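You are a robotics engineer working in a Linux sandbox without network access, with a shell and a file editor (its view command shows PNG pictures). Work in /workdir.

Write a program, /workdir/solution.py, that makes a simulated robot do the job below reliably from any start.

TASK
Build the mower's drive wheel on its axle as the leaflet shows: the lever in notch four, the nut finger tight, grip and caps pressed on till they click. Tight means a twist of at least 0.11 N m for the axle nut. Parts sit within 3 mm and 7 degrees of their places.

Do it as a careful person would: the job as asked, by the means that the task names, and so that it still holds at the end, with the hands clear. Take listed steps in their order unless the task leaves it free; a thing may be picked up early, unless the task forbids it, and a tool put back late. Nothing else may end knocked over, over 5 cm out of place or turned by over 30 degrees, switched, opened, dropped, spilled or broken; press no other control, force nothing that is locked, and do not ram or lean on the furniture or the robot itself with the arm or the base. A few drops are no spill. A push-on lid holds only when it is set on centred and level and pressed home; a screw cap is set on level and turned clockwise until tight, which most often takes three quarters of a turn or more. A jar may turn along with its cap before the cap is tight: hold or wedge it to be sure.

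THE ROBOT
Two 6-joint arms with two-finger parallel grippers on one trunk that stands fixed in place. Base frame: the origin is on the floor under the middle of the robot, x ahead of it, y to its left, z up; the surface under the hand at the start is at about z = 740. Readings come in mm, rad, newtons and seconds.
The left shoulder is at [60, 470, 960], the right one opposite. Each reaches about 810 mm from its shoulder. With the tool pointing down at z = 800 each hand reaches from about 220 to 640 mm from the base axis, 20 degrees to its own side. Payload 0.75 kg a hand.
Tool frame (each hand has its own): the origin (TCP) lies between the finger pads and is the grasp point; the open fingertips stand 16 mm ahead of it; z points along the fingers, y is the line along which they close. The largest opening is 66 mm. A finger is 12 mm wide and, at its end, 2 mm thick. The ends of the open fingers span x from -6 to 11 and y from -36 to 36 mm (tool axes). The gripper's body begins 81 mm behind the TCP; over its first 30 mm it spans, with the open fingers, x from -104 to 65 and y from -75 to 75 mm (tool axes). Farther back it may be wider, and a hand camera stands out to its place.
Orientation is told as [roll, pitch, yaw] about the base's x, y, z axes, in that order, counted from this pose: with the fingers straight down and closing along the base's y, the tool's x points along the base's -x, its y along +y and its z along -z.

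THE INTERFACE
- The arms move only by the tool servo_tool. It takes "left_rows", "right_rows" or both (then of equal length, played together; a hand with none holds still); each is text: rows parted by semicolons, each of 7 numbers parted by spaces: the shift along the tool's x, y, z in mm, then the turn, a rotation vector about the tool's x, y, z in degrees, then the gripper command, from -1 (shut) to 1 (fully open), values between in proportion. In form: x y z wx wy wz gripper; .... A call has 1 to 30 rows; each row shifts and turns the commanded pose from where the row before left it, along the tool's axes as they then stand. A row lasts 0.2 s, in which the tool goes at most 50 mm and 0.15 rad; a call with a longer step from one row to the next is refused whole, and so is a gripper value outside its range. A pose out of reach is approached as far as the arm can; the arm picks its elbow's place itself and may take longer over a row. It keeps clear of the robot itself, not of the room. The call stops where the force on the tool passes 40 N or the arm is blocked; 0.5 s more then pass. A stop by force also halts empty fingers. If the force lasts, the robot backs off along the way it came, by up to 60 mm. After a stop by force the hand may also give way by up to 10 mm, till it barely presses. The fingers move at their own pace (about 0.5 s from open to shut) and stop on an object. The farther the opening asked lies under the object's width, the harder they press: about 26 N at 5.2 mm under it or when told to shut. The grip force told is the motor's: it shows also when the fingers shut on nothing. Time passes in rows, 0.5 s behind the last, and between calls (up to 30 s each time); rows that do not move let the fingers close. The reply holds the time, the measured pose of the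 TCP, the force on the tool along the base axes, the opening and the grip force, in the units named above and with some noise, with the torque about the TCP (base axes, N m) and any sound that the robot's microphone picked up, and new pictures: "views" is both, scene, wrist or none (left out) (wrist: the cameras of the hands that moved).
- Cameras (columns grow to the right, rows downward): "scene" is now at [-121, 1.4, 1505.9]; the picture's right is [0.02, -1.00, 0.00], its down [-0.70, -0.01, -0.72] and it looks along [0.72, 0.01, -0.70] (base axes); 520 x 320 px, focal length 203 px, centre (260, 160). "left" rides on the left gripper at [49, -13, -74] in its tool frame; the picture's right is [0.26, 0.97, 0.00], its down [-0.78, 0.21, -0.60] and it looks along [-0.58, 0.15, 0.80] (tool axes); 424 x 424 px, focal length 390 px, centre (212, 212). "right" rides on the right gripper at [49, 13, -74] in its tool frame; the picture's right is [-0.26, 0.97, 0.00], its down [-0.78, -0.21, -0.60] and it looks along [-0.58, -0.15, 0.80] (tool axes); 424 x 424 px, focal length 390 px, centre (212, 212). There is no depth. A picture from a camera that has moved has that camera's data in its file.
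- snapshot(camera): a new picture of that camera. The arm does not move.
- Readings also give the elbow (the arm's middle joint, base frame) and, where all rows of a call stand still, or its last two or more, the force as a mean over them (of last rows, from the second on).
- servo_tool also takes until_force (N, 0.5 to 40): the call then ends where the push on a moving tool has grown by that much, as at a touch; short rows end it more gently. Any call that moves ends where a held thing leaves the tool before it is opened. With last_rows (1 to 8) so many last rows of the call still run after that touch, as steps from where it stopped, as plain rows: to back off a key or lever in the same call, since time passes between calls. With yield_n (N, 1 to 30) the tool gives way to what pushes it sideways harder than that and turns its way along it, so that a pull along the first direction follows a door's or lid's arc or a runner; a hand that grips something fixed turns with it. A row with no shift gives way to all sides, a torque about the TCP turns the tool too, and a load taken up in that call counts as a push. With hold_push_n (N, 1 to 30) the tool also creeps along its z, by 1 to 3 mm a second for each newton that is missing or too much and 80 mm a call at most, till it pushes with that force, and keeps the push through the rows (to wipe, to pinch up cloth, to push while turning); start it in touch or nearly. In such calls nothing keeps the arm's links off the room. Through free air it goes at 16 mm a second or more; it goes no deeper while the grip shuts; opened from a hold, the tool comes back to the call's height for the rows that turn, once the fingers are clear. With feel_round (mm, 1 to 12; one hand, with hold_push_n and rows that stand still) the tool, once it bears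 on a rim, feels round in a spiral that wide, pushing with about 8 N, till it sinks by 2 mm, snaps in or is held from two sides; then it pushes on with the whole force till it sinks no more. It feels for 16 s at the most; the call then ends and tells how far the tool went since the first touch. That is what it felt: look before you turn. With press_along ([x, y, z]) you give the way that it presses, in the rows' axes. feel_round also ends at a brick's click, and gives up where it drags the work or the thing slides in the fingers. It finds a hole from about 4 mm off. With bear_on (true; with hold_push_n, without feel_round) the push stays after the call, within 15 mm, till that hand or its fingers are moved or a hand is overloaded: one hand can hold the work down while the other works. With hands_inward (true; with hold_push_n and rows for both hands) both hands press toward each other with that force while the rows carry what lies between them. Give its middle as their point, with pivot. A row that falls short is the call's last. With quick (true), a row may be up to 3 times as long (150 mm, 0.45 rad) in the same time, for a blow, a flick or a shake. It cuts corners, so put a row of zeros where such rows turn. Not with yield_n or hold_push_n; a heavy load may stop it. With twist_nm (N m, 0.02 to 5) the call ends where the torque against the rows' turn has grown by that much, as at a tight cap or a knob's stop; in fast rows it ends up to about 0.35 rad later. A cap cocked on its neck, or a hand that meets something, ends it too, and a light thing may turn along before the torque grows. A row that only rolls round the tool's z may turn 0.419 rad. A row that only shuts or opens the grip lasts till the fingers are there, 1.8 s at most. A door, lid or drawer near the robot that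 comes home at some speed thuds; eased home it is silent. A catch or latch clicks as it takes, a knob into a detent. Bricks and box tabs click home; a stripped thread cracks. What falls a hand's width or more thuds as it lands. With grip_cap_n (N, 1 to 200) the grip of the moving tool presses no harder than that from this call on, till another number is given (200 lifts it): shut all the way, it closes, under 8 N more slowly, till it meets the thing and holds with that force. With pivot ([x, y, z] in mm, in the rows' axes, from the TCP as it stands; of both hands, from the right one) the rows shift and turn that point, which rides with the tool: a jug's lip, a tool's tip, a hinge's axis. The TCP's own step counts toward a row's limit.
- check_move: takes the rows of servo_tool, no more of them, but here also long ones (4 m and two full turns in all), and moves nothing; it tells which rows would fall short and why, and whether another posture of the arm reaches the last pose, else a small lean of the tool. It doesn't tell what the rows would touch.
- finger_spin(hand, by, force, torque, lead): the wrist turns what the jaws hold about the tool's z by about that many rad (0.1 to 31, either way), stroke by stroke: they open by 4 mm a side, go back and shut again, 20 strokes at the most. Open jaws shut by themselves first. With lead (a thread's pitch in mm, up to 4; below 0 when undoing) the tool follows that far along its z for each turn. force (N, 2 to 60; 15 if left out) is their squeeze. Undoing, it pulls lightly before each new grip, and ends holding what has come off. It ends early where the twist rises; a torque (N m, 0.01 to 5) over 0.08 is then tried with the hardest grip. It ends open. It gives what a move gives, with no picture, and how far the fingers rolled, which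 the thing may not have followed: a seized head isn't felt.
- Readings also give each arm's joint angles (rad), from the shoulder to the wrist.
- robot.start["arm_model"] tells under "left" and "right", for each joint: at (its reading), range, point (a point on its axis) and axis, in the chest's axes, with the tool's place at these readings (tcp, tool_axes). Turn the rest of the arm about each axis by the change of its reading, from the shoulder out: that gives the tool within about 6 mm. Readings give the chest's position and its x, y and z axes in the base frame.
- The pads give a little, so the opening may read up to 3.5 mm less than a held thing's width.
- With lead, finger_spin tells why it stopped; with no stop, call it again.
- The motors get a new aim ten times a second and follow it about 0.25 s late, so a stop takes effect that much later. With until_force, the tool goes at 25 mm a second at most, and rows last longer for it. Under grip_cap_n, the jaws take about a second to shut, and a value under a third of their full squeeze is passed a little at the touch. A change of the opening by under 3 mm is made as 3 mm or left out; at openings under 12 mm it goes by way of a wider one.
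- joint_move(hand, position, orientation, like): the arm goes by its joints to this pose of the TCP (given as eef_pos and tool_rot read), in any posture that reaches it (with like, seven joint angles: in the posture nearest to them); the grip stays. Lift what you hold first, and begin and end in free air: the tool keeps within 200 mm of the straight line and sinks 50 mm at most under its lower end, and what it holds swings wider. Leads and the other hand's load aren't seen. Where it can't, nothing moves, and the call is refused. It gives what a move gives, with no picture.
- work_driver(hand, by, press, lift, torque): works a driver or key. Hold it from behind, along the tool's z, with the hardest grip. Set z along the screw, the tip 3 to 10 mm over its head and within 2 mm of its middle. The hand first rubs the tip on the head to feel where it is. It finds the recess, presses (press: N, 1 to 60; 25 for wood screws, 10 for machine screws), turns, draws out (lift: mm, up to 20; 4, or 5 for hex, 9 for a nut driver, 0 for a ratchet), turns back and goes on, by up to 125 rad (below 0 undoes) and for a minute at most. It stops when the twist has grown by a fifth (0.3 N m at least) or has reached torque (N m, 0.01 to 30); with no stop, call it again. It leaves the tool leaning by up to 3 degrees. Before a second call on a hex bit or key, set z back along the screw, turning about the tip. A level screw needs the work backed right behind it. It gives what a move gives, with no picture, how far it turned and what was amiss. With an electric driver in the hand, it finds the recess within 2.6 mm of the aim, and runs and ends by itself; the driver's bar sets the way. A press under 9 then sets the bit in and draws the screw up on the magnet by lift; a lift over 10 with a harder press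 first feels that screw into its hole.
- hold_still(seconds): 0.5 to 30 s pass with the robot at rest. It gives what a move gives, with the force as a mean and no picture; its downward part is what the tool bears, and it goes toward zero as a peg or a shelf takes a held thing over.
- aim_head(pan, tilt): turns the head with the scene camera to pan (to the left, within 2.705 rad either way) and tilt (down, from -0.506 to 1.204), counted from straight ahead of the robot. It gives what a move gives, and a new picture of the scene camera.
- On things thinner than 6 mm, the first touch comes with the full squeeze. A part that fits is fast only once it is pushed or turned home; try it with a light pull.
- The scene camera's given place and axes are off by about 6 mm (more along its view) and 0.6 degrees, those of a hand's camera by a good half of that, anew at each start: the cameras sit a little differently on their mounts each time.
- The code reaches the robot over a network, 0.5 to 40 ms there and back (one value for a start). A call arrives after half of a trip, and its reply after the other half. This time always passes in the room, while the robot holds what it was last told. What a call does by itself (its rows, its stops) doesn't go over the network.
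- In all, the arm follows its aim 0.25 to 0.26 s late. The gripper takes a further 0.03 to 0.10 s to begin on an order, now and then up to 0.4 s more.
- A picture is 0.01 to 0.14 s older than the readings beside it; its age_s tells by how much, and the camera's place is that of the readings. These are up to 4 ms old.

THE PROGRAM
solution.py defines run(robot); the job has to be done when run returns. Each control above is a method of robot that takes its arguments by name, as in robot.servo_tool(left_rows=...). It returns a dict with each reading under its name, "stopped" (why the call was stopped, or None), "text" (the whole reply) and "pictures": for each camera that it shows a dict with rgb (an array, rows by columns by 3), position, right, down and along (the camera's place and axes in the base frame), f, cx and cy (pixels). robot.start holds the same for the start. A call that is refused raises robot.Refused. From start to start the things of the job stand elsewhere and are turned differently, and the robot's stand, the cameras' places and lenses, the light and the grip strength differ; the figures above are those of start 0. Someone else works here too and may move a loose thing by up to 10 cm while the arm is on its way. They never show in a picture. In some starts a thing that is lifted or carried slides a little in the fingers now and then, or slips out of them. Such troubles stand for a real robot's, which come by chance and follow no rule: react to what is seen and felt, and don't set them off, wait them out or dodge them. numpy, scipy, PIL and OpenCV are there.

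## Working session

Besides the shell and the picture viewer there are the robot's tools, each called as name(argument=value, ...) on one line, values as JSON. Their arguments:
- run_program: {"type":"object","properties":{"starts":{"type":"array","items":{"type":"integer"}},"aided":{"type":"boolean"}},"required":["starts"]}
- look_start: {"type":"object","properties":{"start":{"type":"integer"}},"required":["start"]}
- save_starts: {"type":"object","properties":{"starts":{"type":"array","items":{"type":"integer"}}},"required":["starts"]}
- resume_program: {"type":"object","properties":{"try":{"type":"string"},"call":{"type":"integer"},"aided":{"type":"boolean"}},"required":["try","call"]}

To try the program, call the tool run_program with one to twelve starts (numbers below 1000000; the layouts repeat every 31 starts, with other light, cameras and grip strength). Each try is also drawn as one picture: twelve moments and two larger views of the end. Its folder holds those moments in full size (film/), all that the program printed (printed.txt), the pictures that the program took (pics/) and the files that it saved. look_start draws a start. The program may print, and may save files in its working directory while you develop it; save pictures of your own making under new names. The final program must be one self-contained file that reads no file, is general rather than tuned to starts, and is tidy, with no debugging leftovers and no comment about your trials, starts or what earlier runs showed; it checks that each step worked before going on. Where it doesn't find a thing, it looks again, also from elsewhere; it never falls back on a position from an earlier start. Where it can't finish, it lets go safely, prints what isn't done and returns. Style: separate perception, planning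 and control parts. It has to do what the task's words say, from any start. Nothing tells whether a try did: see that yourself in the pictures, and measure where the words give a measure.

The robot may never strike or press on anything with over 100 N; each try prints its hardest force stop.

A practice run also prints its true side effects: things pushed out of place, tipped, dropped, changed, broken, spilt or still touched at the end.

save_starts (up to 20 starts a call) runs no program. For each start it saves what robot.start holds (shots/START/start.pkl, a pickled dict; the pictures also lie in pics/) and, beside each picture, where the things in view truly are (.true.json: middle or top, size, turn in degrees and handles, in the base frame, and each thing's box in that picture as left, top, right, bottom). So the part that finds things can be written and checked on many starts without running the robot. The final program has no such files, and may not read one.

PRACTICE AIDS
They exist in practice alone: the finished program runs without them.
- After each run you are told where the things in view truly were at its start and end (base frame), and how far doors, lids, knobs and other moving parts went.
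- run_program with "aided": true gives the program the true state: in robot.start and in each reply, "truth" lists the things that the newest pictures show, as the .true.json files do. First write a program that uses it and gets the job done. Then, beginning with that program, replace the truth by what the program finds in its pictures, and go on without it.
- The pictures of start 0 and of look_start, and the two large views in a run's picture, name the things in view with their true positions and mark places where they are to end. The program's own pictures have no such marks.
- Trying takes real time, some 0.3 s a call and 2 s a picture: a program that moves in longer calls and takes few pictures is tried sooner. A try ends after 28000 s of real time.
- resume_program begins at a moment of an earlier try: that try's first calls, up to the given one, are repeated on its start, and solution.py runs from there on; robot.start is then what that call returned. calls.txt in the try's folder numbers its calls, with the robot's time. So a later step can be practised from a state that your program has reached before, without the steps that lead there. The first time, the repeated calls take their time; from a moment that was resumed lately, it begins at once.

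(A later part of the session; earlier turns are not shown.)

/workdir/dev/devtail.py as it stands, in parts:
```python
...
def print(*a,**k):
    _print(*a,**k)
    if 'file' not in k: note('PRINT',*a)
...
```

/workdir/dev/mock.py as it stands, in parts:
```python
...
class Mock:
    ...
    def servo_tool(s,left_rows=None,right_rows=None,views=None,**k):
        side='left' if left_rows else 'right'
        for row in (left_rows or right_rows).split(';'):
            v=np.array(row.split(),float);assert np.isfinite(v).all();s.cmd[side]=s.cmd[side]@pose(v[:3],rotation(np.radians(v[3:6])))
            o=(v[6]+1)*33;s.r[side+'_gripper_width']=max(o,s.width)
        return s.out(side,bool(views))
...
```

View /workdir/v/b.png

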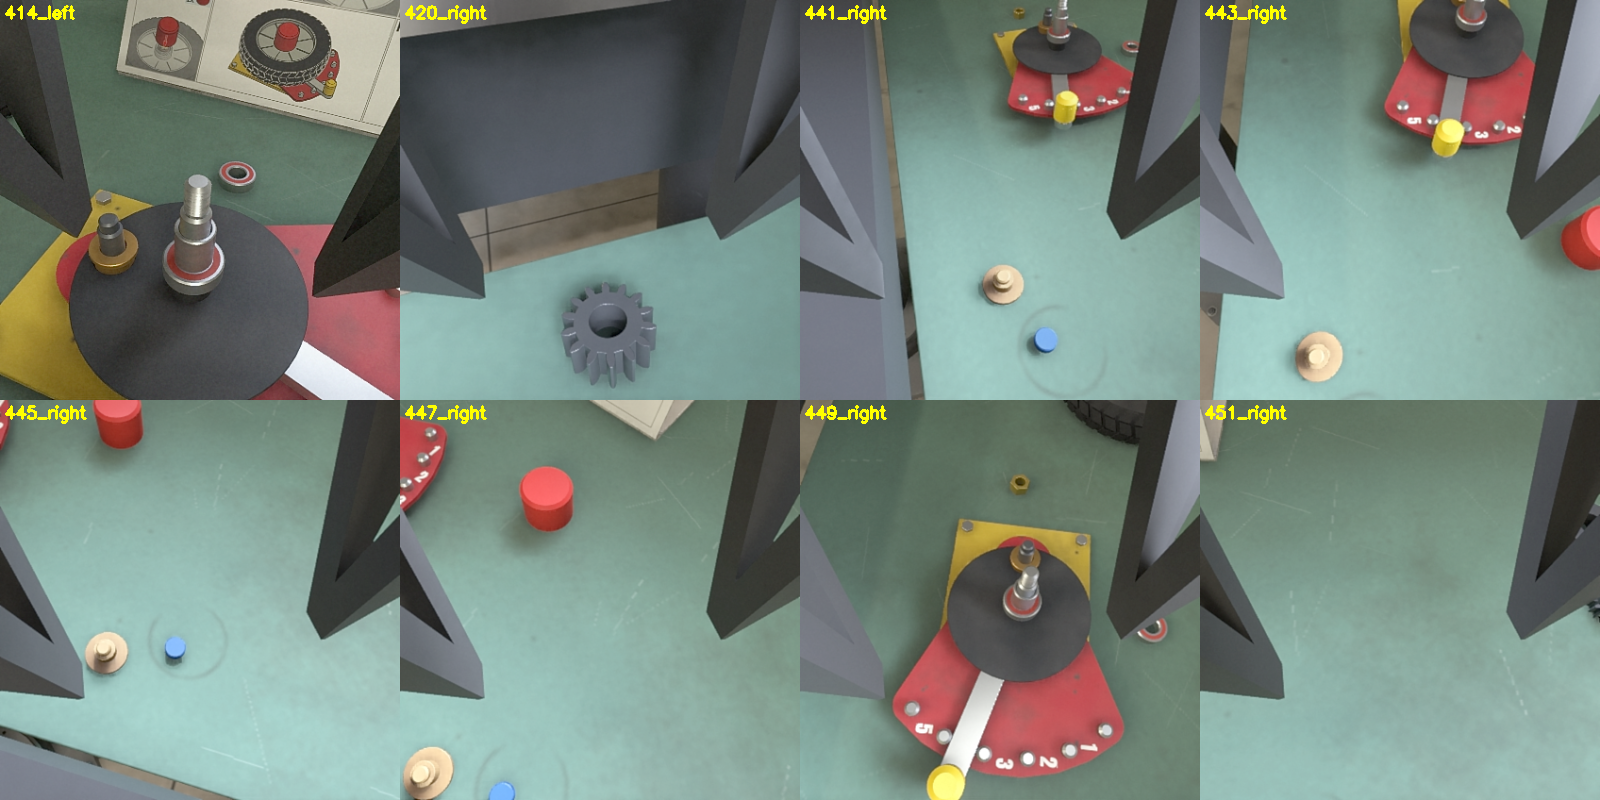

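```bash
cd /workdir; sed -n 1,420p src/70_job.py | head -c 29000
```

```text
# ====================================================================== control: handling the parts

class Lost(Trouble):
    """A part has to be looked for, beginning at `near`."""

    def __init__(self, message, near):
        super().__init__(message)
        self.near = np.array([near[0], near[1], TABLE])


class Stuck(Trouble):
    """A part lies so that the fingers can't take it."""

    def __init__(self, part):
        super().__init__(f"there is no way to take the {part.kind.name}")
        self.part = part


class Missing(Trouble):
    """A part has been looked for in vain."""


class Hand:
    """An arm while it handles one part."""

    def __init__(self, scout, side, kind):
        self.scout, self.bench, self.rig, self.kind = scout, scout.bench, scout.rig, kind
        self.arm = scout.use(side)
        self.held, self.clearest = None, 0.0

    @property
    def part_pose(self):
        return self.arm.tool @ self.held

    def grips(self):
        return -5 < self.arm.width - self.kind.width < 3.5

    def check_grip(self):
        if not self.grips():
            where, self.held = self.part_pose[:3, 3], None
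            raise Lost(f"the {self.kind.name} is not in the fingers, which stand at {self.arm.width:.0f} mm", where)

    def must(self, done):
        if not done:
            if self.held is not None:
                self.check_grip()
            raise Trouble(f"the {self.arm.side} arm was stopped: {self.arm.stop}")

    def widest(self, tool):
        """The widest opening that there is room for at a pose."""
        for opening in (OPENING, 56, 46):
            room = clearance(tool[None], *hand_points(opening), self.bench.obstacles())[0]
            if opening > self.kind.width + 12 and room > 5:
                return opening
        return min(OPENING, self.kind.width + 12)

    def view_height(self, tool):
        """From how far over a grasp to look at the part: a hand that leans back looks past it from higher up."""
        return min(40, max(self.kind.height - self.kind.low + 12, np.interp(tool[2, 0], (-0.7, -0.25), (21, 40))))

    def lower(self, goal, over):
        """Brings the fingertips down to a pose from `over` above it, and lines them up on the way."""
        arm, tip = self.arm, np.array([3.15, 0, 16.3])
        self.must(arm.slide(shifted(goal, over * UP), 8))
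        if over > 14:
            self.must(arm.slide(shifted(goal, 7 * UP), 4))
        arm.line_up(tip, carry(goal, tip), 1.0)
        for _ in range(3):
            self.must(arm.dip(tip, carry(goal, tip)[2]))
            note("    lower", offset(arm.tool, goal)[:3], arm.load)  #D
            if abs(carry(arm.tool, tip)[2] - carry(goal, tip)[2]) < 1.0 or arm.load > 6:
                break

    def take(self, T, tool, floor=TABLE):
        """Shuts the fingers, with the tool at this pose, on a part that lies at T.

        A flat part on a floor is caught only by fingertips that bear on that floor.
        """
        arm, kind = self.arm, self.kind
        points = hand_points(kind.width)[0]
        lowest = points[np.argmin(carry(tool, points)[:, 2])]
        tool = shifted(tool, max(0, floor + 0.1 - carry(tool, lowest)[2]) * UP)
        arm.set_opening(kind.width + 2 * FINGER_GAP)
        self.lower(tool, max(8, min(25, kind.height - kind.low + 5)))
        if kind.flat and T[2, 3] < floor + 1:
            arm.press(tool, lowest * (1, 0, 1), 8)
            T = shifted(T, (carry(arm.tool, lowest)[2] - floor) * UP)
        self.shut(T)
        note("  shut", kind.name, arm.width, "off", offset(self.held, inverse(tool) @ T) * (1, 1, 1, 57, 57, 57))  #D

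    def shut(self, T):
        self.arm.set_opening(0)
        self.held = inverse(self.arm.tool) @ T
        self.held[1, 3] -= carry(self.held, (self.kind.at, 0, self.kind.low))[1]

    def pick(self, part, move):
        arm, tool = self.arm, part.pose @ move.frame @ move.grasp
        hover = shifted(tool, self.view_height(tool) * UP)
        arm.opening = self.widest(hover)
        self.scout.travel(arm, arm.linkage.joints(hover), picture=True)
        if not self.bench.confirm(part, arm.view(), 22):
            self.bench.remove(part)
            self.bench.vain_looks.append((part.middle, arm.side, hover[:3, :3]))
            raise Lost(f"the {self.kind.name} is not where it was", part.middle)
        part.failed_grasps.append((arm.side, hover[:3, :3]))
        T = part.pose @ move.frame
        self.take(T, shifted(T @ move.grasp, -2 * UP * (abs(T[2, 2]) < 0.5)), TABLE + part.rest.floor)
        self.bench.remove(part, taken=self.grips())
        self.check_grip()
        self.must(arm.slide(shifted(arm.tool, 7 * UP), 3, free=False))
        aside = way_out(self.kind, self.part_pose, self.bench.obstacles()) * self.kind.wide
        if aside.any():
            self.must(arm.slide(shifted(arm.tool, aside), 4, free=False))
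        self.must(arm.slide(shifted(arm.tool, 30 * UP), 8, picture=True))
        self.look()

    def look(self):
        """Sees how the part sits in the fingers now."""
        self.check_grip()
        view = self.arm.view()
        fit = fit_held(view, self.kind, view.tool @ self.held, [(FIXTURE, self.bench.fixture.pose)])
        note("  held", round(fit.support, 2), fit.count, self.arm.width, offset(inverse(view.tool) @ fit.pose, self.held) * (1, 1, 1, 57, 57, 57))  #D
        show(view, [(self.kind.shape, fit.pose), (FIXTURE, self.bench.fixture.pose)])  #D
        keep('held', view, self.kind, view.tool @ self.held, self.bench, self.rig)  #D
        self.clearest = max(self.clearest, fit.support)
        if fit.support > 0.35:
            self.held = inverse(view.tool) @ fit.pose
        elif fit.support < 0.6 * self.clearest:
            raise Trouble(f"the {self.kind.name} no longer shows where it was in the fingers")
        if wrong_way_round(view, self.kind, view.tool @ self.held) > 0.12:
            self.held = self.held @ upside_down(self.kind).frame
            raise Trouble(f"the {self.kind.name} is the wrong way round in the fingers")
        return view

    def bring(self, target, lift):
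        """Carries the part to `lift` above the target; returns the target as it is turned to suit the arm."""
        for _ in range(3):
            before, arm = self.held, self.arm
            turned = best_turn(arm.linkage, arm.joints, self.kind, target, self.held, self.bench.obstacles(), lift)
            if turned is None:
                raise Trouble(f"the {self.kind.name} sits askew in the fingers")
            over = shifted(turned, lift * UP) @ inverse(self.held)
            climb = over[2, 3] - arm.tool[2, 3]
            if self.kind is WHEEL and climb > 10 and held_out(arm.linkage, over) > held_out(arm.linkage, arm.tool):
                self.rise(climb + 5)
            try:
                self.scout.travel(arm, arm.linkage.joints(over), held_points(self.kind, self.held), picture=True)
            finally:
                self.check_grip()
            view = self.look()
            change = offset(self.held, before)
            if norm(change[:3]) < 4 and angle_between(self.held[:3, 2], before[:3, 2]) < 0.07:
                break
        if not self.kind.keyed:
            turned = turned @ pose(R=turn_z(rotvec(turned[:3, :3].T @ self.part_pose[:3, :3])[2]))
        return turned, view

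    def release(self):
        self.arm.set_opening(self.kind.width + 8)
        self.held = None

    def rise(self, by):
        self.must(self.arm.slide(shifted(self.arm.tool, by * UP), 8))

    def rise_over(self, height):
        """Goes straight up till the fingers, and what they hold, are above this height."""
        points = hand_points(self.arm.opening)[0] if self.held is None else held_points(self.kind, self.held)
        self.rise(max(5, TABLE + height - carry(self.arm.tool, points)[:, 2].min()))

    def set_down(self, target, rest):
        """Puts the part on the table, to be taken anew."""
        arm = self.arm
        goal = self.bring(target, 25)[0] @ inverse(self.held)
        self.must(arm.slide(shifted(goal, 5 * UP), 6))
        self.must(arm.slide(shifted(goal, -1.5 * UP), 2.5, free=False))
        place = self.part_pose
        arm.relax()
        self.release()
        self.rise(self.view_height(arm.tool))
        arm.opening = self.widest(arm.tool)
        arm.play([], 2, picture=True)
        part = Part(rest, place if rest.frame[2, 2] > 0.5 else pose(
            carry(place, (0, 0, self.kind.height / 2)), turn_z(math.atan2(place[1, 2], place[0, 2]))))
        self.bench.parts.append(part)
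        if not self.bench.confirm(part, arm.view(), 22):
            self.bench.remove(part)
            raise Lost(f"the {self.kind.name} is not where it was put", part.middle)

    def push_along(self, start, end):
        self.arm.opening = 0
        self.scout.travel(self.arm, self.arm.linkage.joints(shifted(start, 40 * UP)))
        self.lower(start, 18)
        self.must(self.arm.slide(end, 3, free=False))
        self.rise(40)

    def back_off(self):
        """Frees the hand after something went wrong; what it holds goes back on the table."""
        self.arm.relax()
        if self.held is None or not self.grips():
            self.held = None
            self.arm.set_opening(max(self.arm.width, self.kind.width) + 8)
            self.rise_over(AXLE_TOP + 10)
            return
        self.rise_over(AXLE_TOP + 10)
        self.look()
        kind = KINDS[self.kind.name]
        for rest in [upright(kind)] + [on_side(kind)] * (not kind.wide):
            place = spare_place(self.arm.linkage, self.arm.joints, self.bench, rest, self.held)
            if place is not None:
                self.set_down(place, rest)
                return
        raise Trouble(f"there is nowhere to put the {self.kind.name}")

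    def let_go(self):
        """Lowers what the hand holds till it bears on something, free table if that can be; returns the place."""
        arm = self.arm
        arm.relax()
        if self.held is not None and self.part_pose[2, 3] > TABLE + AXLE_TOP:
            plain = grasp(self.kind, 0.0, 0.15)
            place = spare_place(arm.linkage, arm.joints, self.bench, upright(self.kind), inverse(plain))
            if place is not None:
                over = arm.linkage.joints(shifted(place @ plain, 60 * UP))
                with suppress(Trouble):
                    self.scout.travel(arm, over, held_points(self.kind, self.held))
        for _ in range(40 * (self.held is not None)):
            before = arm.tool[2, 3]
            if not arm.slide(shifted(arm.tool, -8 * UP), 3, free=False) or arm.tool[2, 3] > before - 2.5:
                break
        place = arm.tool[:3, 3]
        arm.relax()
        self.release()
        arm.slide(shifted(arm.tool, 50 * UP), 8)
        return place


class Fitter(Hand):
    """An arm while it builds in the part of one step. Heights count from the table."""

    def __init__(self, scout, side, step):
        super().__init__(scout, side, step.kind)
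        self.step, self.seat, self.first_held = step, None, None

    @property
    def height(self):
        return self.part_pose[2, 3] - TABLE

    @property
    def home(self):
        return self.step.seat[2, 3]

    def tool_for(self, height, turn=0.0):
        """The tool's pose with the part on its shaft's axis at this height."""
        return shifted(self.seat @ pose(R=turn_z(turn)), (height - self.home) * UP) @ inverse(self.held)

    def report(self, tag):  #D
        note("  " + tag, round(self.height, 1), offset(self.part_pose, self.seat) * (1, 1, 1, 57, 57, 57), np.array(self.rig.reading[self.arm.side + "_contact_force"]), self.arm.width, self.rig.reading["clock"])  #D
        peek(self)  #D

    def approach(self):
        """Brings the part over its shaft."""
        bench, step = self.bench, self.step
        seat, view = self.bring(bench.fixture.pose @ bench.seat(step), step.depth + 18)
        fixture = bench.sight_fixture(view, step, [(self.kind.shape, view.tool @ self.held)])
        self.seat = pose(carry(fixture, bench.seat(step)[:3, 3]), seat[:3, :3])
        self.must(self.arm.slide(self.tool_for(step.ledges[0] + 9), 4))

    def retake(self, tool):
        """Takes a part that is on its shaft but not in its seat, and frees it."""
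        arm, bench, step = self.arm, self.bench, self.step
        T = levelled(bench.fixture.pose @ bench.built[step])
        arm.opening = self.kind.width + 2 * FINGER_GAP
        self.scout.travel(arm, arm.linkage.joints(shifted(tool, max(25, TABLE + step.ledges[0] + 10 - T[2, 3]) * UP)))
        self.take(T, tool)
        self.look()
        del bench.built[step]
        self.seat = bench.fixture.pose @ bench.seat(step)
        if not self.kind.keyed:
            self.seat = pose(self.seat[:3, 3], T[:3, :3])
        elif abs(wrap(heading(self.seat) - heading(self.part_pose))) > 0.5:
            raise Trouble(f"the {self.kind.name} is turned far from its place")
        if step.key and self.height < step.key + 3:
            self.must(arm.slide(shifted(arm.tool, (step.key + 3 - self.height) * UP), 3, free=False))
        self.wiggle(self.height + 3, 0.05 if self.kind.keyed else 0.3)
        self.look()

    def check_room(self, height):
        """A part that has swung in the fingers asks for a pose of the hand that may be blocked or out of reach."""
        arm, tools = self.arm, self.tool_for(height)[None]
        if angle_between(self.held[:3, 2], self.first_held[:3, 2]) > 0.2:
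            if np.isinf(pose_costs(arm.linkage, tools, arm.width, self.bench.obstacles(), 7, lenient=True)[0]):
                raise Trouble(f"the {self.kind.name} sits askew in the fingers")

    def dip_under(self, ledge):
        """Dips the part to just under a ledge; where only friction has stopped the arm short, it aims lower."""
        arm, point, goal = self.arm, self.held[:3, 3], ledge - 4
        self.must(arm.dip(point, TABLE + goal, free=False))
        self.report("dipped %d" % ledge)  #D
        if ledge - 1.8 < self.height < ledge + 1 and arm.load < 5:
            self.must(arm.dip(point, TABLE + 2 * goal - self.height, free=False))
            self.report("deeper %d" % ledge)  #D

    def pass_ledge(self, ledge):
        """Lowers the part past a ledge: by sight first, then by feel, which a flat part bears less well."""
        arm, free = self.arm, ledge == self.step.ledges[0]
        turn = (lambda: wrap(heading(self.seat) - heading(self.part_pose))) if self.kind.keyed else None
        for attempt in range(6):
            if self.height < ledge - 1.8:
                return
            self.check_room(ledge)
            if attempt:
                self.must(arm.slide(self.tool_for(ledge + 7), 4, free=False, picture=True))
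                self.look()
            self.must(arm.slide(self.tool_for(ledge + 3.5), 4, free=free))
            arm.line_up(self.held[:3, 3], (*self.seat[:2, 3], TABLE + ledge), 0.6, turn, rounds=6 if free else 2)
            self.dip_under(ledge)
            if self.height > ledge - 1.8:
                self.must(arm.slide(self.tool_for(ledge - 3), 1.5, free=False))
                self.report("slid")  #D
            if self.kind.keyed and arm.load > 4.5:
                self.look()
            if self.height > ledge - 1.8 and attempt > 2 * self.kind.flat:
                arm.feel(2 + 0.5 * attempt)
                self.look()
                self.report("felt")  #D
        if self.height > ledge - 1.8:
            raise Trouble(f"the {self.kind.name} does not go onto its shaft")

    def wiggle(self, height, angle):
        """Turns the part to and fro while it bears lightly on its way to this height."""
        start = self.height
        turns = angle * np.sin(np.linspace(0, 1.5 * TURN, 25)[1:]) * np.linspace(1, 0.6, 24)
        heights = np.interp(range(24), (0, 3, 23), (start, height, height))
        tools = np.array(list(map(self.tool_for, heights, turns)))
        self.must(self.arm.follow(self.arm.linkage.joints(tools, LEAST_BEND), free=False))
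        self.report("wiggled")  #D

    def thread(self):
        """Takes the part down its shaft, as far as it goes without force."""
        arm, step = self.arm, self.step
        for ledge in step.ledges:
            self.pass_ledge(ledge)
        if step.key:
            if self.height > step.key + 2:
                self.must(arm.slide(self.tool_for(step.key + 1), 4, free=False))
            self.wiggle(max(self.home, min(self.height, step.key) - 2.5), 0.05)
        goal, stalls = self.home + step.short, 0
        while self.height > goal + 1 and stalls < 2:
            before = self.height
            if stalls and not self.kind.keyed:
                self.wiggle(max(goal - 1.5, before - 6), 0.15)
            else:
                self.must(arm.slide(self.tool_for(max(goal - 1.5, before - 8)), 3, free=False))
                self.report("down")  #D
            stalls = stalls + 1 if self.height > before - 2.5 else 0

    def fit_on(self):
        """Takes the held part from over its shaft as far down as it goes, and the hand away."""
        step, bench, self.first_held = self.step, self.bench, self.held
        self.thread()
        if self.kind.keyed and self.height > step.key + 10:
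            raise Trouble(f"the {self.kind.name} sticks {self.height - self.home:.0f} mm above its seat")
        if self.kind is WHEEL:
            self.arm.press(self.tool_for(self.height), self.held[:3, 3], 20)
        self.arm.relax()
        self.pass_ledge(step.ledges[-1])
        height, turn = self.height, heading(self.part_pose) - heading(bench.fixture.pose)
        self.release()
        bench.built[step] = pose((*bench.seat(step)[:2, 3], height), turn_z(turn))
        self.rise_over(max(step.ledges[0], height + self.kind.height) + 10)


class Tamper(Hand):
    """An arm while it presses a part home with its fingertips."""

    def __init__(self, scout, side, step):
        super().__init__(scout, side, step.kind)
        self.step = step

    def get_over(self, axes, tip):
        """Brings the fingertips over the part; returns the middle of its top and the level way to the axle."""
        arm, bench, step = self.arm, self.bench, self.step
        top = np.r_[bench.seat(step)[:2, 3], bench.built[step][2, 3] + self.kind.height]
        over = carry(bench.fixture.pose, np.r_[top[:2], max(top[2] + 20, step.ledges[0] + 10)])
        arm.opening = self.kind.width + 8 if step.tamp else 0
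        self.scout.travel(arm, arm.linkage.joints(pose(over, axes) @ pose(-tip)), picture=True)
        fixture = bench.sight_fixture(arm.view(), step)
        return carry(fixture, top), fixture[:3, :3] @ unit(-top * (1, 1, 0))

    def press_home(self, axes, tip):
        """The grip sits beyond the plate's edge, so it is pressed toward the axle too, lest the lever tips."""
        arm, step, clicks = self.arm, self.step, self.rig.clicks
        top, inward = self.get_over(axes, tip)
        inward = inward * (self.kind is GRIP)
        tool = pose(top + 2 * inward, axes) @ pose(-tip)
        above = 4 + self.kind.radius * math.sin(tilt_of(self.bench.built[step]))
        self.must(arm.slide(shifted(tool, (above + 6) * UP), 6))
        self.must(arm.slide(shifted(tool, above * UP), 3))
        arm.line_up(tip, carry(tool, tip), 0.7)
        if carry(arm.tool, tip)[2] < top[2] + above - 2.5:
            self.must(arm.dip(tip, top[2] + above))
        arm.set_opening(step.tamp)
        if arm.width > step.tamp + 3:
            raise Trouble(f"the fingers have caught the {self.kind.name} instead of coming down on it")
        for _ in range(12):
            before = carry(arm.tool, tip)[2]
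            self.must(arm.slide(shifted(tool, (before - 6 - top[2]) * UP), 3, free=False))
            note("  tamp", carry(arm.tool, tip) - top, arm.load, arm.width, arm.side, "lean", round(57 * math.asin(tool[2, 0])))  #D
            if arm.load > 4.5 or carry(arm.tool, tip)[2] > before - 1.5:
                break
        arm.press(tool, tip, 35, lambda: self.rig.clicks > clicks, 0.4 * inward - UP)
        note("  tamped", carry(arm.tool, tip)[2] - self.kind.height - TABLE, step.seat[2, 3])  #D
        arm.relax()
        self.rise(4)
        if step.tamp:
            arm.set_opening(self.kind.width + 8)
        self.rise_over(max(step.ledges[0], step.seat[2, 3] + self.kind.height) + 10)
```

```bash
cd /workdir; cat src/50_arm.py | head -c 20000
```

```text
# ====================================================================== control: the arms

class Trouble(Exception):
    """A step did not work out; the message says what was seen or felt."""


def read_pose(reading, side):
    roll, pitch, yaw = reading[side + "_tool_rot"]
    return pose(reading[side + "_eef_pos"], turn_z(yaw) @ turn_y(pitch) @ turn_x(roll) @ turn_y(math.pi))


class Arm:
    """One arm. Poses are true ones: the readings corrected by the gauge.

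    The joints sag and stop short of their aim, so each aim is led by a margin, which is refined as the arm moves.
    They are also soft, so a force is made by aiming beyond where they stand.
    """

    # Per joint: a fixed share, and a share for each mm by which the hand's weight hangs out from the joint.
    SAG = np.array([[0, -2, 6.5, 0, 0, 0], [0, 0.054, 0, 0.052, 0.063, 0]]) / 1000
    SLACK = np.array([[2.6, 5.9, 7.5, 2.3, 3.4, 3.5], [0, 0.028, 0, 0.03, 0.009, 0]]) / 1000
    STIFFNESS = np.array([140, 245, 340, 72, 180, 50]) * 1000.0

    def __init__(self, rig, side):
        self.rig, self.side = rig, side
        start = rig.reading
        self.linkage = Linkage(start["arm_model"][side], np.array(start["chest position"]))
        self.aim = read_pose(start, side)
        self.gauge = Gauge(self.linkage, self.aim, start["pictures"][side])
        self.learnt = np.zeros((2, 6))
        self.way = np.zeros(6)
        self.opening, self.stop = OPENING, None

    @property
    def read_joints(self):
        return self.linkage.joints(read_pose(self.rig.reading, self.side))

    @property
    def joints(self):
        return self.read_joints + self.gauge.trim

    @property
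    def tool(self):
        return self.linkage.tool(self.joints)

    @property
    def width(self):
        return float(self.rig.reading[self.side + "_gripper_width"])

    @property
    def load(self):
        """How hard the tool presses down."""
        reading = self.rig.reading
        return float((reading.get(self.side + "_mean force") or reading[self.side + "_contact_force"])[2])

    def view(self):
        """What the hand's camera shows now."""
        if self.side not in self.rig.reading.get("pictures", {}):
            self.play([], 1, picture=True)
        return HandView(self.rig.reading["pictures"][self.side], self.gauge, self.read_joints, self.width)

    def margins(self, q, way):
        """How far the aim has to lead each joint that goes down (-1), up (1) or is to bear no force (0)."""
        overhang = -self.linkage.rates(q, carry(self.linkage.tool(q), (0, 0, -110)))[2]
        slack = self.SLACK[0] + self.SLACK[1] * abs(overhang) + (self.learnt[1] - self.learnt[0]) / 2
        return self.learnt.mean(0) - self.SAG[0] - self.SAG[1] * overhang + way * slack

    def aim_for(self, q):
        """The aim that takes the joints to these readings, or as near as they go."""
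        return self.linkage.tool(np.minimum(q, JOINT_ENDS))

    def state_aim(self):
        """Tells the robot the aim outright; left to rows alone, its own idea of the aim drifts away."""
        R = self.aim[:3, :3] @ turn_y(math.pi)
        angles = [math.atan2(R[2, 1], R[2, 2]), -math.asin(R[2, 0]), math.atan2(R[1, 0], R[0, 0])]
        before, n = self.tool, _N[0]  #D
        with suppress(self.rig.robot.Refused):
            self.rig.call("joint_move", hand=self.side, position=self.aim[:3, 3].tolist(), orientation=angles,
                          like=list(self.rig.reading[self.side + "_joint angles"]))
        note("    aim", "REFUSED" if n == _N[0] else "", offset(self.tool, before)[:3])  #D

    def sync(self):
        """Aims the arm at where it stands; needed wherever the rows sent so far don't tell its aim."""
        self.aim = self.aim_for(self.read_joints + self.margins(self.joints, 0))
        self.way = np.zeros(6)
        self.state_aim()

    def send(self, aims, **options):
        rows = []
        for aim in aims:
            step = inverse(self.aim) @ aim
            numbers = np.r_[step[:3, 3], np.degrees(rotvec(step[:3, :3])), 2 * self.opening / OPENING - 1]
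            rows.append(" ".join(f"{n:.4f}" for n in numbers))
            self.aim = aim
        reply = self.rig.call("servo_tool", **{self.side + "_rows": ";".join(rows)}, **options)
        self.stop = reply["stopped"] or ("out of reach" if "out of reach" in reply["text"] else None)
        if self.stop or "feel_round" in options:
            self.sync()
        return not self.stop

    def play(self, aims, rest=0, picture=False, **options):
        """Sends the aims as rows, then `rest` rows that stand still. True unless the robot stopped the move."""
        steps, last = [], self.aim
        for aim in aims:
            step = offset(aim, last)
            count = max(1, math.ceil(max(norm(step[:3]) / 48, norm(step[3:]) / 0.145)))
            steps += [nudged(last, step * (i + 1) / count) for i in range(count)]
            last = aim
        steps += [last] * rest
        for first in range(0, len(steps), 30):
            views = {"views": "wrist"} if picture and first + 30 >= len(steps) else {}
            if not self.send(steps[first:first + 30], **views, **options):
                return False
        return True

    def follow(self, goals, free=True, picture=False, **options):
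        """Takes the joints through the goals. In free air the margins are refined by where they end."""
        start = reached = self.joints
        aims, margin = [], self.linkage.joints(self.aim) - self.read_joints
        for goal in goals:
            moves = abs(goal - reached) > 0.0009
            self.way = np.where(moves, np.sign(goal - reached), self.way)
            reached = np.where(moves, goal, reached)
            margin = np.where(moves | (self.way == 0), self.margins(reached, self.way), margin)
            aims.append(self.aim_for(reached - self.gauge.trim + margin))
        if not self.play(aims, 2 if picture else 1, picture, **options):
            return False
        MOVES.append((self.side, self.linkage.joints(self.aim), self.read_joints, self.way.copy(), reached - start, reached - self.joints, free, _N[0]))  #D
        if free:
            miss = np.clip(reached - self.joints, -0.012, 0.012) * (reached != start)
            self.learnt += miss * np.array([np.where(self.way < 0, 0.35, 0.1), np.where(self.way > 0, 0.35, 0.1)])
            self.learnt = np.clip(self.learnt, -0.02, 0.02)
        return True

    def slide(self, goal, step=12.0, **options):
        return self.follow(straight_line(self.linkage, self.tool, goal, step), **options)

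    def dip_to(self, point, height):
        """The shift that a point of the tool would make if the shoulder joint alone took it to that height."""
        place = carry(self.tool, point)
        way = self.linkage.rates(self.joints, place)[:3, 1]
        return way * (height - place[2]) / way[2]

    def line_up(self, point, target, tolerance, turn=None, rounds=6):
        """Brings a point of the tool onto the line along which it will dip to the target.

        This is left to the wrist, whose joints move in the finest steps. `turn` tells how far the tool is
        yet to turn about the vertical.
        """
        height, gain, last = carry(self.tool, point)[2], 1.0, math.inf
        for _ in range(rounds):
            place = carry(self.tool, point)
            miss = np.r_[target - place - self.dip_to(point, target[2]), 0, 0, turn() if turn else 0]
            note("    line up", miss[:2], miss[5] * 57, place[2] - height)  #D
            if place[2] < height - 2.5:
                self.dip(point, height - 0.5)
                continue
            if norm(miss[:2]) < tolerance and abs(miss[5]) < 0.006:
                break
            gain, last = gain * (0.6 if norm(miss[:2]) > max(last, tolerance) else 1), norm(miss[:2])
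            rates = self.linkage.rates(self.joints, place)
            care = weights(0.2, 0.2, 1.5, 0.01, 0.01, 0.002 if turn else 0.01)
            coarse = max(0.0004, 0.0003 * norm(miss) ** 2)
            change = gain * np.linalg.solve(rates.T @ care @ rates + weights(coarse, coarse, coarse, 0.03, 0.03, 0.03),
                                            rates.T @ care @ miss)
            if self.load > 9 or not self.follow([self.joints + change * 0.5, self.joints + change]):
                break

    def dip(self, point, height, **options):
        """Takes a point of the tool to a height by the shoulder alone: its way is then exact, however it jerks."""
        place = carry(self.tool, point)
        angle = (height - place[2]) / self.linkage.rates(self.joints, place)[2, 1]
        shares = eased(abs(height - place[2]), 3.0)
        return self.follow(self.joints + np.outer(shares, (0, angle, 0, 0, 0, 0)), **options)

    def feel(self, width, force=4.0):
        """Sinks straight down till the tool bears, feels round for a way on, and sinks till it bears again."""
        lower = self.linkage.joints(shifted(self.tool, -25 * UP)) - self.gauge.trim
        down = unit(self.linkage.tool(lower)[:3, 3] - self.linkage.tool(self.read_joints)[:3, 3]) @ self.aim[:3, :3]
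        self.send([self.aim] * 3, hold_push_n=force, feel_round=width, press_along=down.tolist())

    def push(self, point, force, move=np.zeros(6), rows=5, rest=2):
        """Leans on what a point of the tool touches, with about this force beyond the friction.

        The joints are also urged by `move`; the shoulder, which does most of the work, is urged in any case.
        """
        give = self.linkage.rates(self.joints, carry(self.tool, point))[:3].T @ force / self.STIFFNESS
        way = np.clip(np.where(np.arange(6) == 1, give + move, move) / 0.004, -1, 1)
        goal = self.read_joints + move + give + self.margins(self.joints, way)
        self.way = np.zeros(6)
        return self.play(self.aim_for(np.linspace(self.linkage.joints(self.aim), goal, rows + 1)[1:]), rest)

    def press(self, tool, point, force, done=lambda: False, along=-UP):
        """Presses down harder and harder, keeping to the plumb line through the pose `tool`.

        It ends when `done` says so, or when the tool sinks no more under this force.
        """
        asked, sunk = 0.0, 0.0
        for _ in range(22):
            if done() or (self.load > force - 2.5 or asked > 1.2 * force) and sunk < 0.4:
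                break
            asked += np.clip(0.8 * (force - self.load), 0, 6 if sunk < 1.5 else 1)
            before = carry(self.tool, point)[2]
            lower = shifted(tool, (before - np.clip(sunk + 1, 1, 5) - carry(tool, point)[2]) * UP)
            move = self.linkage.joints(lower, LEAST_BEND) - self.joints
            pressed = self.push(point, asked * along, move, rows=4, rest=3)
            sunk = before - carry(self.tool, point)[2]
            PUSHES.append((self.side, self.linkage.joints(self.aim) - self.read_joints - self.margins(self.joints, 0), self.read_joints, self.rig.reading, asked, pressed))  #D
            note("    press", round(asked), carry(self.tool, point) - np.r_[carry(tool, point)[:2], TABLE], offset(self.tool, tool)[3:] * 57, np.array(self.rig.reading[self.side + "_contact_force"]), self.load, self.rig.clicks)  #D
            if not pressed:
                break

    def relax(self):
        """Takes all push off the tool, leaving it where it is."""
        for _ in range(2):
            start = self.joints
            self.push((0, 0, 0), np.zeros(3), rows=3, rest=0)
            if abs(self.joints - start).max() < 0.004:
                break

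    def set_opening(self, opening):
        self.opening = float(np.clip(opening, 0, OPENING))
        self.play([], 2)


class Rig:
    """The robot with its newest reading."""

    def __init__(self, robot):
        self.robot, self.reading = robot, robot.start
        self.arms = {side: Arm(self, side) for side in HANDS}
        self.clicks = 0

    def call(self, name, **arguments):
        self.reading = getattr(self.robot, name)(**arguments)
        self.clicks += bool(re.search("heard:.*(snap|click)", self.reading["text"]))
        return self.reading
```

```bash
cd /workdir; cmp solution.py dev/final_055.py && cat > solution.py <<'EOF'
def run(robot):
    print(robot.start["text"][:1500])
    r = robot.snapshot(camera="right")
    r = robot.snapshot(camera="scene")
    r = robot.servo_tool(right_rows="0 0 0 0 0 0 -1;0 0 0 0 0 0 -1", views="wrist")
    print("-----"); print(r["stopped"]); print(r["text"][:1500])
    r = robot.hold_still(seconds=1.0)
    print("-----"); print(r["text"][:1500])
    r = robot.snapshot(camera="right")
EOF
```

```text
(no output)
```

resume_program(try="055_start275", call=381)

```text
start 275: the program ran to its end; ended at 809 s after 5 calls; force stops 1, the hardest at 42 N; side effects: wh pinion is still touched; picture: runs/056_start275/film.png
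truly, at the start (base frame, mm): bronze bushing middle [373.0, -434.0, 748.0], turned -58.0 degrees; height lever middle [526.0, -410.0, 753.0], turned 10.0 degrees; dust shield middle [224.0, -79.0, 747.0], turned -60.0 degrees; bronze washer middle [255.0, -300.0, 755.0], turned -90.0 degrees; pinion gear middle [229.0, -215.0, 747.0], turned -116.0 degrees; spacer sleeve middle [461.0, 114.0, 750.0], turned 42.0 degrees; drive wheel middle [513.0, 290.0, 763.0], turned -99.0 degrees; lever grip middle [283.0, -194.0, 751.0], turned 56.0 degrees; pinion cap middle [275.0, -352.0, 744.0], turned 88.0 degrees; axle nut middle [391.0, 125.0, 745.0], turned 15.0 degrees; hub cap middle [482.0, -228.0, 758.0], turned 1.0 degrees
truly, at the end (base frame, mm): height lever middle [382.0, -77.0, 771.0], turned -106.0 degrees; dust shield middle [400.0, -15.0, 773.0], turned -90.0 degrees; pinion gear middle [228.0, -214.0, 747.0], turned -116.0 degrees; spacer sleeve middle [400.0, -15.0, 800.0], turned 91.0 degrees; drive wheel middle [513.0, 290.0, 763.0], turned -99.0 degrees; lever grip middle [363.0, -141.0, 780.0], turned 145.0 degrees; axle nut middle [391.0, 125.0, 745.0], turned 15.0 degrees; hub cap middle [482.0, -228.0, 758.0], turned 1.0 degrees
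eft_joint angles: [-0.016, -0.499, 0.0, 2.347, 0.014, 1.299, 0.009]
left_elbow: [-32.1, 469.1, 1252.3]
right_eef_pos: [228.1, -213.6, 759.4]
right_tool_rot: [0.021, -0.241, 3.098]
right_contact_force: [-1.7, -1.6, 0.5]
right_mean force: [-1.41, -2.09, 1.11]
right_wrist_torque: [0.05, -0.05, -0.01]
right_gripper_width: 30.4
right_grasp_force: 32.5
right_joint angles: [0.876, 0.428, 0.0, 2.159, 0.264, 0.738, -2.438]
right_elbow: [173.9, -333.1, 1208.1]
right joints allow a turn about the tool's z of: [5.411, -0.524]
chest position: [-0.1, 0.1, 960.0]
chest axes: [[1.0, 0.0, 0.0], [0.0, 1.0, 0.0], [0.0, 0.0, 1.0]]
head pan, tilt: [0.002, 0.848]
stops so far: 1, the hardest at 42 N
-----
None
clock: 807.8
left_eef_pos: [256.2, 470.2, 970.1]
left_tool_rot: [-0.014, 0.005, 0.028]
left_contact_force: [0.3, 0.0, 0.1]
left_mean force: [1.37, -0.13, -0.09]
left_wrist_torque: [0.02, -0.01, 0.0]
left_gripper_width: 65.9
left_grasp_force: 0.0
left_joint angles: [-0.016, -0.501, 0.0, 2.347, 0.014, 1.299, 0.009]
left_elbow: [-32.1, 469.1, 1252.3]
right_eef_pos: [228.2, -213.5, 759.4]
right_tool_rot: [0.021, -0.241, 3.1]
right_contact_force: [-1.5, -1.2, 0.1]
right_mean force: [-1.6, -2.24, 0.48]
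right_wrist_torque: [0.1, -0.07, -0.03]
right_gripper_width: 30.4
right_grasp_force: 32.1
right_joint angles: [0.876, 0.428, 0.0, 2.157, 0.264, 0.738, -2.438]
right_elbow: [173.9, -333.1, 1208.1]
right joints allow a turn about the tool's z of: [5.411, -0.524]
chest position: [-0.1, 0.1, 960.0]
chest axes: [[1.0, 0.0, 0.0], [0.0, 1.0, 0.0], [0.0, 0.0, 1.0]]
head pan, tilt: [0.002, 0.848]
stops so far: 1, the hardest at 42 N
-----
clock: 809.4
left_eef_pos: [256.2, 470.2, 970.1]
left_tool_rot: [-0.014, 0.004, 0.028]
left_contact_force: [1.3, 0.0, -0.3]
left_mean force: [1.59, -0.2, -0.06]
left_wrist_torque: [0.0, 0.03, -0.03]
left_gripper_width: 65.9
left_grasp_force: 0.1
left_joint angles: [-0.016, -0.501, 0.0, 2.347, 0.014, 1.299, 0.009]
left_elbow: [-32.1, 469.1, 1252.3]
right_eef_pos: [228.3, -213.3, 759.4]
right_tool_rot: [0.021, -0.241, 3.1]
right_contact_force: [-1.0, -1.5, 0.3]
right_mean force: [-1.1, -1.44, 0.67]
right_wrist_torque: [0.04, -0.02, -0.04]
right_gripper_width: 30.4
right_grasp_force: 32.3
right_joint angles: [0.876, 0.428, 0.0, 2.157, 0.264, 0.738, -2.438]
right_elbow: [173.9, -333.1, 1208.1]
chest position: [-0.1, 0.1, 960.0]
chest axes: [[1.0, 0.0, 0.0], [0.0, 1.0, 0.0], [0.0, 0.0, 1.0]]
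head pan, tilt: [0.002, 0.848]
stops so far: 1, the hardest at 42 N
```

```bash
cd /workdir; head -c 1200 runs/056_start275/printed.txt; ls runs/056_start275/pics; cat > solution.py <<'EOF'
def run(robot):
    print(robot.start["stopped"]); print(robot.start["text"][:1500])
    r = robot.snapshot(camera="right")
    r = robot.snapshot(camera="scene")
    r = robot.hold_still(seconds=1.0)
    r = robot.snapshot(camera="right")
    print("-----"); print(r["text"][:300])
EOF
```

```text
clock: 806.8
left_eef_pos: [256.2, 470.2, 970.0]
left_tool_rot: [-0.014, 0.005, 0.028]
left_contact_force: [1.6, -0.2, 0.6]
left_mean force: [1.48, 0.06, -0.12]
left_wrist_torque: [0.01, 0.01, 0.04]
left_gripper_width: 65.9
left_grasp_force: 0.1
left_joint angles: [-0.016, -0.499, 0.0, 2.347, 0.014, 1.299, 0.009]
left_elbow: [-32.1, 469.1, 1252.3]
right_eef_pos: [228.1, -213.6, 759.4]
right_tool_rot: [0.021, -0.241, 3.098]
right_contact_force: [-1.7, -1.6, 0.5]
right_mean force: [-1.41, -2.09, 1.11]
right_wrist_torque: [0.05, -0.05, -0.01]
right_gripper_width: 30.4
right_grasp_force: 32.5
right_joint angles: [0.876, 0.428, 0.0, 2.159, 0.264, 0.738, -2.438]
right_elbow: [173.9, -333.1, 1208.1]
right joints allow a turn about the tool's z of: [5.411, -0.524]
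chest position: [-0.1, 0.1, 960.0]
chest axes: [[1.0, 0.0, 0.0], [0.0, 1.0, 0.0], [0.0, 0.0, 1.0]]
head pan, tilt: [0.002, 0.848]
stops so far: 1, the hardest at 42 N
-----
None
clock: 807.8
left_eef_pos: [256.2, 470.2, 970.1]
left_tool_rot: [-0.014, 0.005, 0.028]
left_contact_force: [0.3, 0.0, 0.1]
left_mean force: [1.37, -0.13, -0.09]
left_wrist_torque: [0.02, -0.01, 0.0]
left_gripper_width: 65.9
left_grasp_force: 0.0
left_join434_right.json
434_right.png
435_scene.json
435_scene.png
436_right.json
436_right.png
438_right.json
438_right.png
```

resume_program(try="055_start275", call=382)

```text
start 275: the program ran to its end; ended at 810 s after 4 calls; force stops 0; side effects: wh pinion is still touched; picture: runs/057_start275/film.png
truly, at the start (base frame, mm): bronze bushing middle [373.0, -434.0, 748.0], turned -58.0 degrees; height lever middle [526.0, -410.0, 753.0], turned 10.0 degrees; dust shield middle [224.0, -79.0, 747.0], turned -60.0 degrees; bronze washer middle [255.0, -300.0, 755.0], turned -90.0 degrees; pinion gear middle [229.0, -215.0, 747.0], turned -116.0 degrees; spacer sleeve middle [461.0, 114.0, 750.0], turned 42.0 degrees; drive wheel middle [513.0, 290.0, 763.0], turned -99.0 degrees; lever grip middle [283.0, -194.0, 751.0], turned 56.0 degrees; pinion cap middle [275.0, -352.0, 744.0], turned 88.0 degrees; axle nut middle [391.0, 125.0, 745.0], turned 15.0 degrees; hub cap middle [482.0, -228.0, 758.0], turned 1.0 degrees
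truly, at the end (base frame, mm): height lever middle [382.0, -77.0, 771.0], turned -106.0 degrees; dust shield middle [400.0, -15.0, 773.0], turned -90.0 degrees; pinion gear middle [227.0, -214.0, 755.0], turned -116.0 degrees; drive wheel middle [513.0, 290.0, 763.0], turned -99.0 degrees; lever grip middle [363.0, -141.0, 780.0], turned 145.0 degrees; hub cap middle [482.0, -228.0, 758.0], turned 1.0 degrees
None
clock: 808.5
left_eef_pos: [256.2, 470.2, 970.1]
left_tool_rot: [-0.014, 0.005, 0.028]
left_contact_force: [1.6, -0.2, 0.6]
left_wrist_torque: [0.03, 0.04, 0.01]
left_gripper_width: 65.9
left_grasp_force: 0.0
left_joint angles: [-0.016, -0.501, 0.0, 2.347, 0.014, 1.299, 0.009]
left_elbow: [-32.0, 469.2, 1252.2]
right_eef_pos: [227.3, -213.2, 767.2]
right_tool_rot: [0.021, -0.244, 3.101]
right_contact_force: [0.3, 0.7, -2.9]
right_wrist_torque: [0.07, -0.05, -0.03]
right_gripper_width: 30.4
right_grasp_force: 32.1
right_joint angles: [0.876, 0.407, 0.0, 2.157, 0.262, 0.761, -2.436]
right_elbow: [170.9, -336.9, 1211.9]
right joints allow a turn about the tool's z of: [5.411, -0.524]
chest position: [-0.1, 0.1, 960.0]
chest axes: [[1.0, 0.0, 0.0], [0.0, 1.0, 0.0], [0.0, 0.0, 1.0]]
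head pan, tilt: [0.002, 0.848]
stops so far: 1, the hardest at 42 N
-----
taken
```

```bash
cd /workdir; head -5 runs/055_start275/calls.txt; sed -n 378,390p runs/055_start275/calls.txt; python3 - <<'EOF'
import cv2,glob,numpy as np
fs=sorted(glob.glob('runs/056_start275/pics/*right.png'))[:1]+sorted(glob.glob('runs/057_start275/pics/*right.png'))
print(fs)
cv2.imwrite('v/b.png',np.hstack([cv2.imread(f)[::-1,::-1] for f in fs]))
EOF
```

```text
1 0.8 s joint_move
2 1.5 s joint_move
3 5.5 s servo_tool
4 6.2 s joint_move
5 7.0 s joint_move
378 803.2 s servo_tool
379 804.7 s servo_tool
380 805.7 s servo_tool
381 806.8 s servo_tool
382 808.5 s servo_tool
383 809.3 s joint_move
384 810.4 s servo_tool
385 811.6 s servo_tool
386 812.7 s servo_tool
387 816.3 s servo_tool
388 817.3 s joint_move
389 821.1 s servo_tool
390 823.0 s joint_move
['runs/056_start275/pics/434_right.png', 'runs/057_start275/pics/436_right.png', 'runs/057_start275/pics/439_right.png']
```

resume_program(try="055_start275", call=384)

```text
start 275: the program ran to its end; ended at 812 s after 4 calls; force stops 0; side effects: wh pinion is still touched; picture: runs/058_start275/film.png
truly, at the start (base frame, mm): bronze bushing middle [373.0, -434.0, 748.0], turned -58.0 degrees; height lever middle [526.0, -410.0, 753.0], turned 10.0 degrees; dust shield middle [224.0, -79.0, 747.0], turned -60.0 degrees; bronze washer middle [255.0, -300.0, 755.0], turned -90.0 degrees; pinion gear middle [229.0, -215.0, 747.0], turned -116.0 degrees; spacer sleeve middle [461.0, 114.0, 750.0], turned 42.0 degrees; drive wheel middle [513.0, 290.0, 763.0], turned -99.0 degrees; lever grip middle [283.0, -194.0, 751.0], turned 56.0 degrees; pinion cap middle [275.0, -352.0, 744.0], turned 88.0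 degrees; axle nut middle [391.0, 125.0, 745.0], turned 15.0 degrees; hub cap middle [482.0, -228.0, 758.0], turned 1.0 degrees
truly, at the end (base frame, mm): height lever middle [382.0, -77.0, 771.0], turned -106.0 degrees; dust shield middle [400.0, -15.0, 773.0], turned -90.0 degrees; pinion gear middle [227.0, -215.0, 755.0], turned -116.0 degrees; drive wheel middle [513.0, 290.0, 763.0], turned -99.0 degrees; lever grip middle [363.0, -141.0, 780.0], turned 145.0 degrees; hub cap middle [482.0, -228.0, 758.0], turned 1.0 degrees
None
clock: 810.5
left_eef_pos: [256.2, 470.2, 970.1]
left_tool_rot: [-0.014, 0.004, 0.028]
left_contact_force: [1.5, -0.2, 0.6]
left_wrist_torque: [0.03, 0.04, 0.01]
left_gripper_width: 65.9
left_grasp_force: 0.0
left_joint angles: [-0.016, -0.501, 0.0, 2.347, 0.014, 1.299, 0.009]
left_elbow: [-32.0, 469.2, 1252.2]
right_eef_pos: [227.2, -213.9, 767.3]
right_tool_rot: [0.024, -0.244, 3.101]
right_contact_force: [-0.3, 0.2, -0.8]
right_wrist_torque: [0.04, -0.02, -0.03]
right_gripper_width: 30.4
right_grasp_force: 32.1
right_joint angles: [0.876, 0.407, 0.0, 2.157, 0.258, 0.764, -2.435]
right_elbow: [170.9, -336.9, 1211.9]
right joints allow a turn about the tool's z of: [5.411, -0.524]
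chest position: [-0.1, 0.1, 960.0]
chest axes: [[1.0, 0.0, 0.0], [0.0, 1.0, 0.0], [0.0, 0.0, 1.0]]
head pan, tilt: [0.002, 0.848]
stops so far: 1, the hardest at 42 N
-----
taken
```

View /workdir/v/b.png

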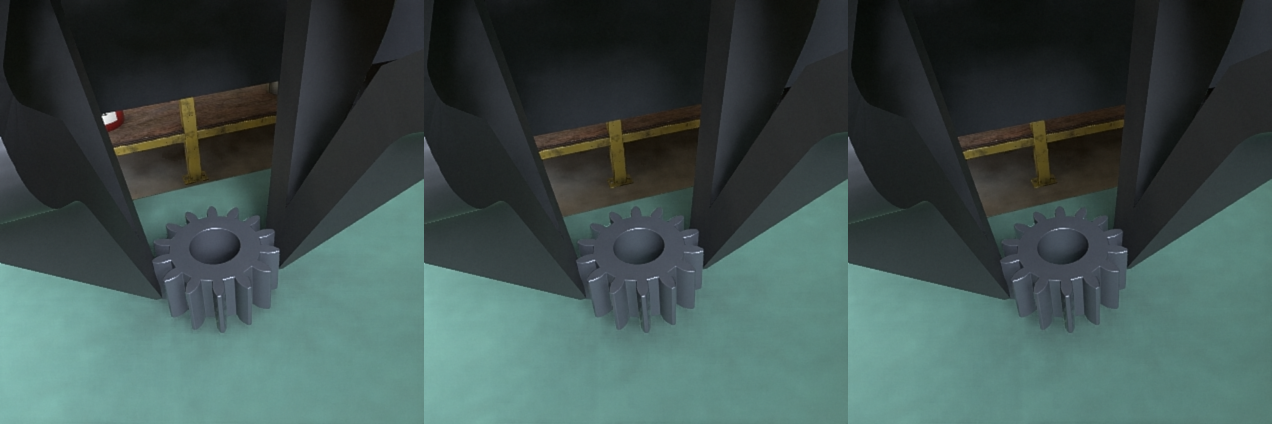

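```bash
cd /workdir; cp dev/final_055.py solution.py; cmp solution.py runs/055_start279/solution.py && echo "identical to the file tried in run 055"; python3 -c "import ast;ast.parse(open('solution.py').read());print('parses')"; grep -nE "open\(|truth|pickle|imwrite|imread|#D|#F|np\.load|np\.save" solution.py | head; grep -nE "^(import|from) " solution.py; for d in runs/055_start*; do echo "$d: $(tr '\n' '|' < $d/printed.txt | head -c 330)"; done
```

```text
identical to the file tried in run 055
parses
6:import math
7:import re
8:from contextlib import suppress
9:from dataclasses import dataclass, field, replace
10:from functools import cache, cached_property, lru_cache, partial, reduce
12:import cv2
13:import numpy as np
14:from numpy.lib.stride_tricks import sliding_window_view
15:from scipy.linalg import block_diag
16:from scipy.spatial import ConvexHull, cKDTree
runs/055_start268: the pinion gear is not where it was|The wheel is built.|
runs/055_start269: The wheel is built.|
runs/055_start270: The wheel is built.|
runs/055_start271: The wheel is built.|
runs/055_start272: the height lever is not where it was|the height lever is not in the fingers, which stand at 0 mm|the height lever is not where it was|the ball bearing is not in the fingers, which stand at 0 mm|The wheel is built.|
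runs/055_start273: the dust shield is not where it was|The wheel is built.|
runs/055_start274: The wheel is built.|
runs/055_start275: the pinion gear is not in the fingers, which stand at 0 mm|the pinion gear is not found|the pinion gear is not found|the pinion gear is not found|Stopping: the pinion gear is not found|Not done: pinion gear, pinion cap, drive wheel, ball bearing, steel washer, axle nut, hub cap|
runs/055_start276: the axle nut is not in the fingers, which stand at 0 mm|The wheel is built.|
runs/055_start277: The wheel is built.|
runs/055_start278: The wheel is built.|
runs/055_start279: The wheel is built.|
```

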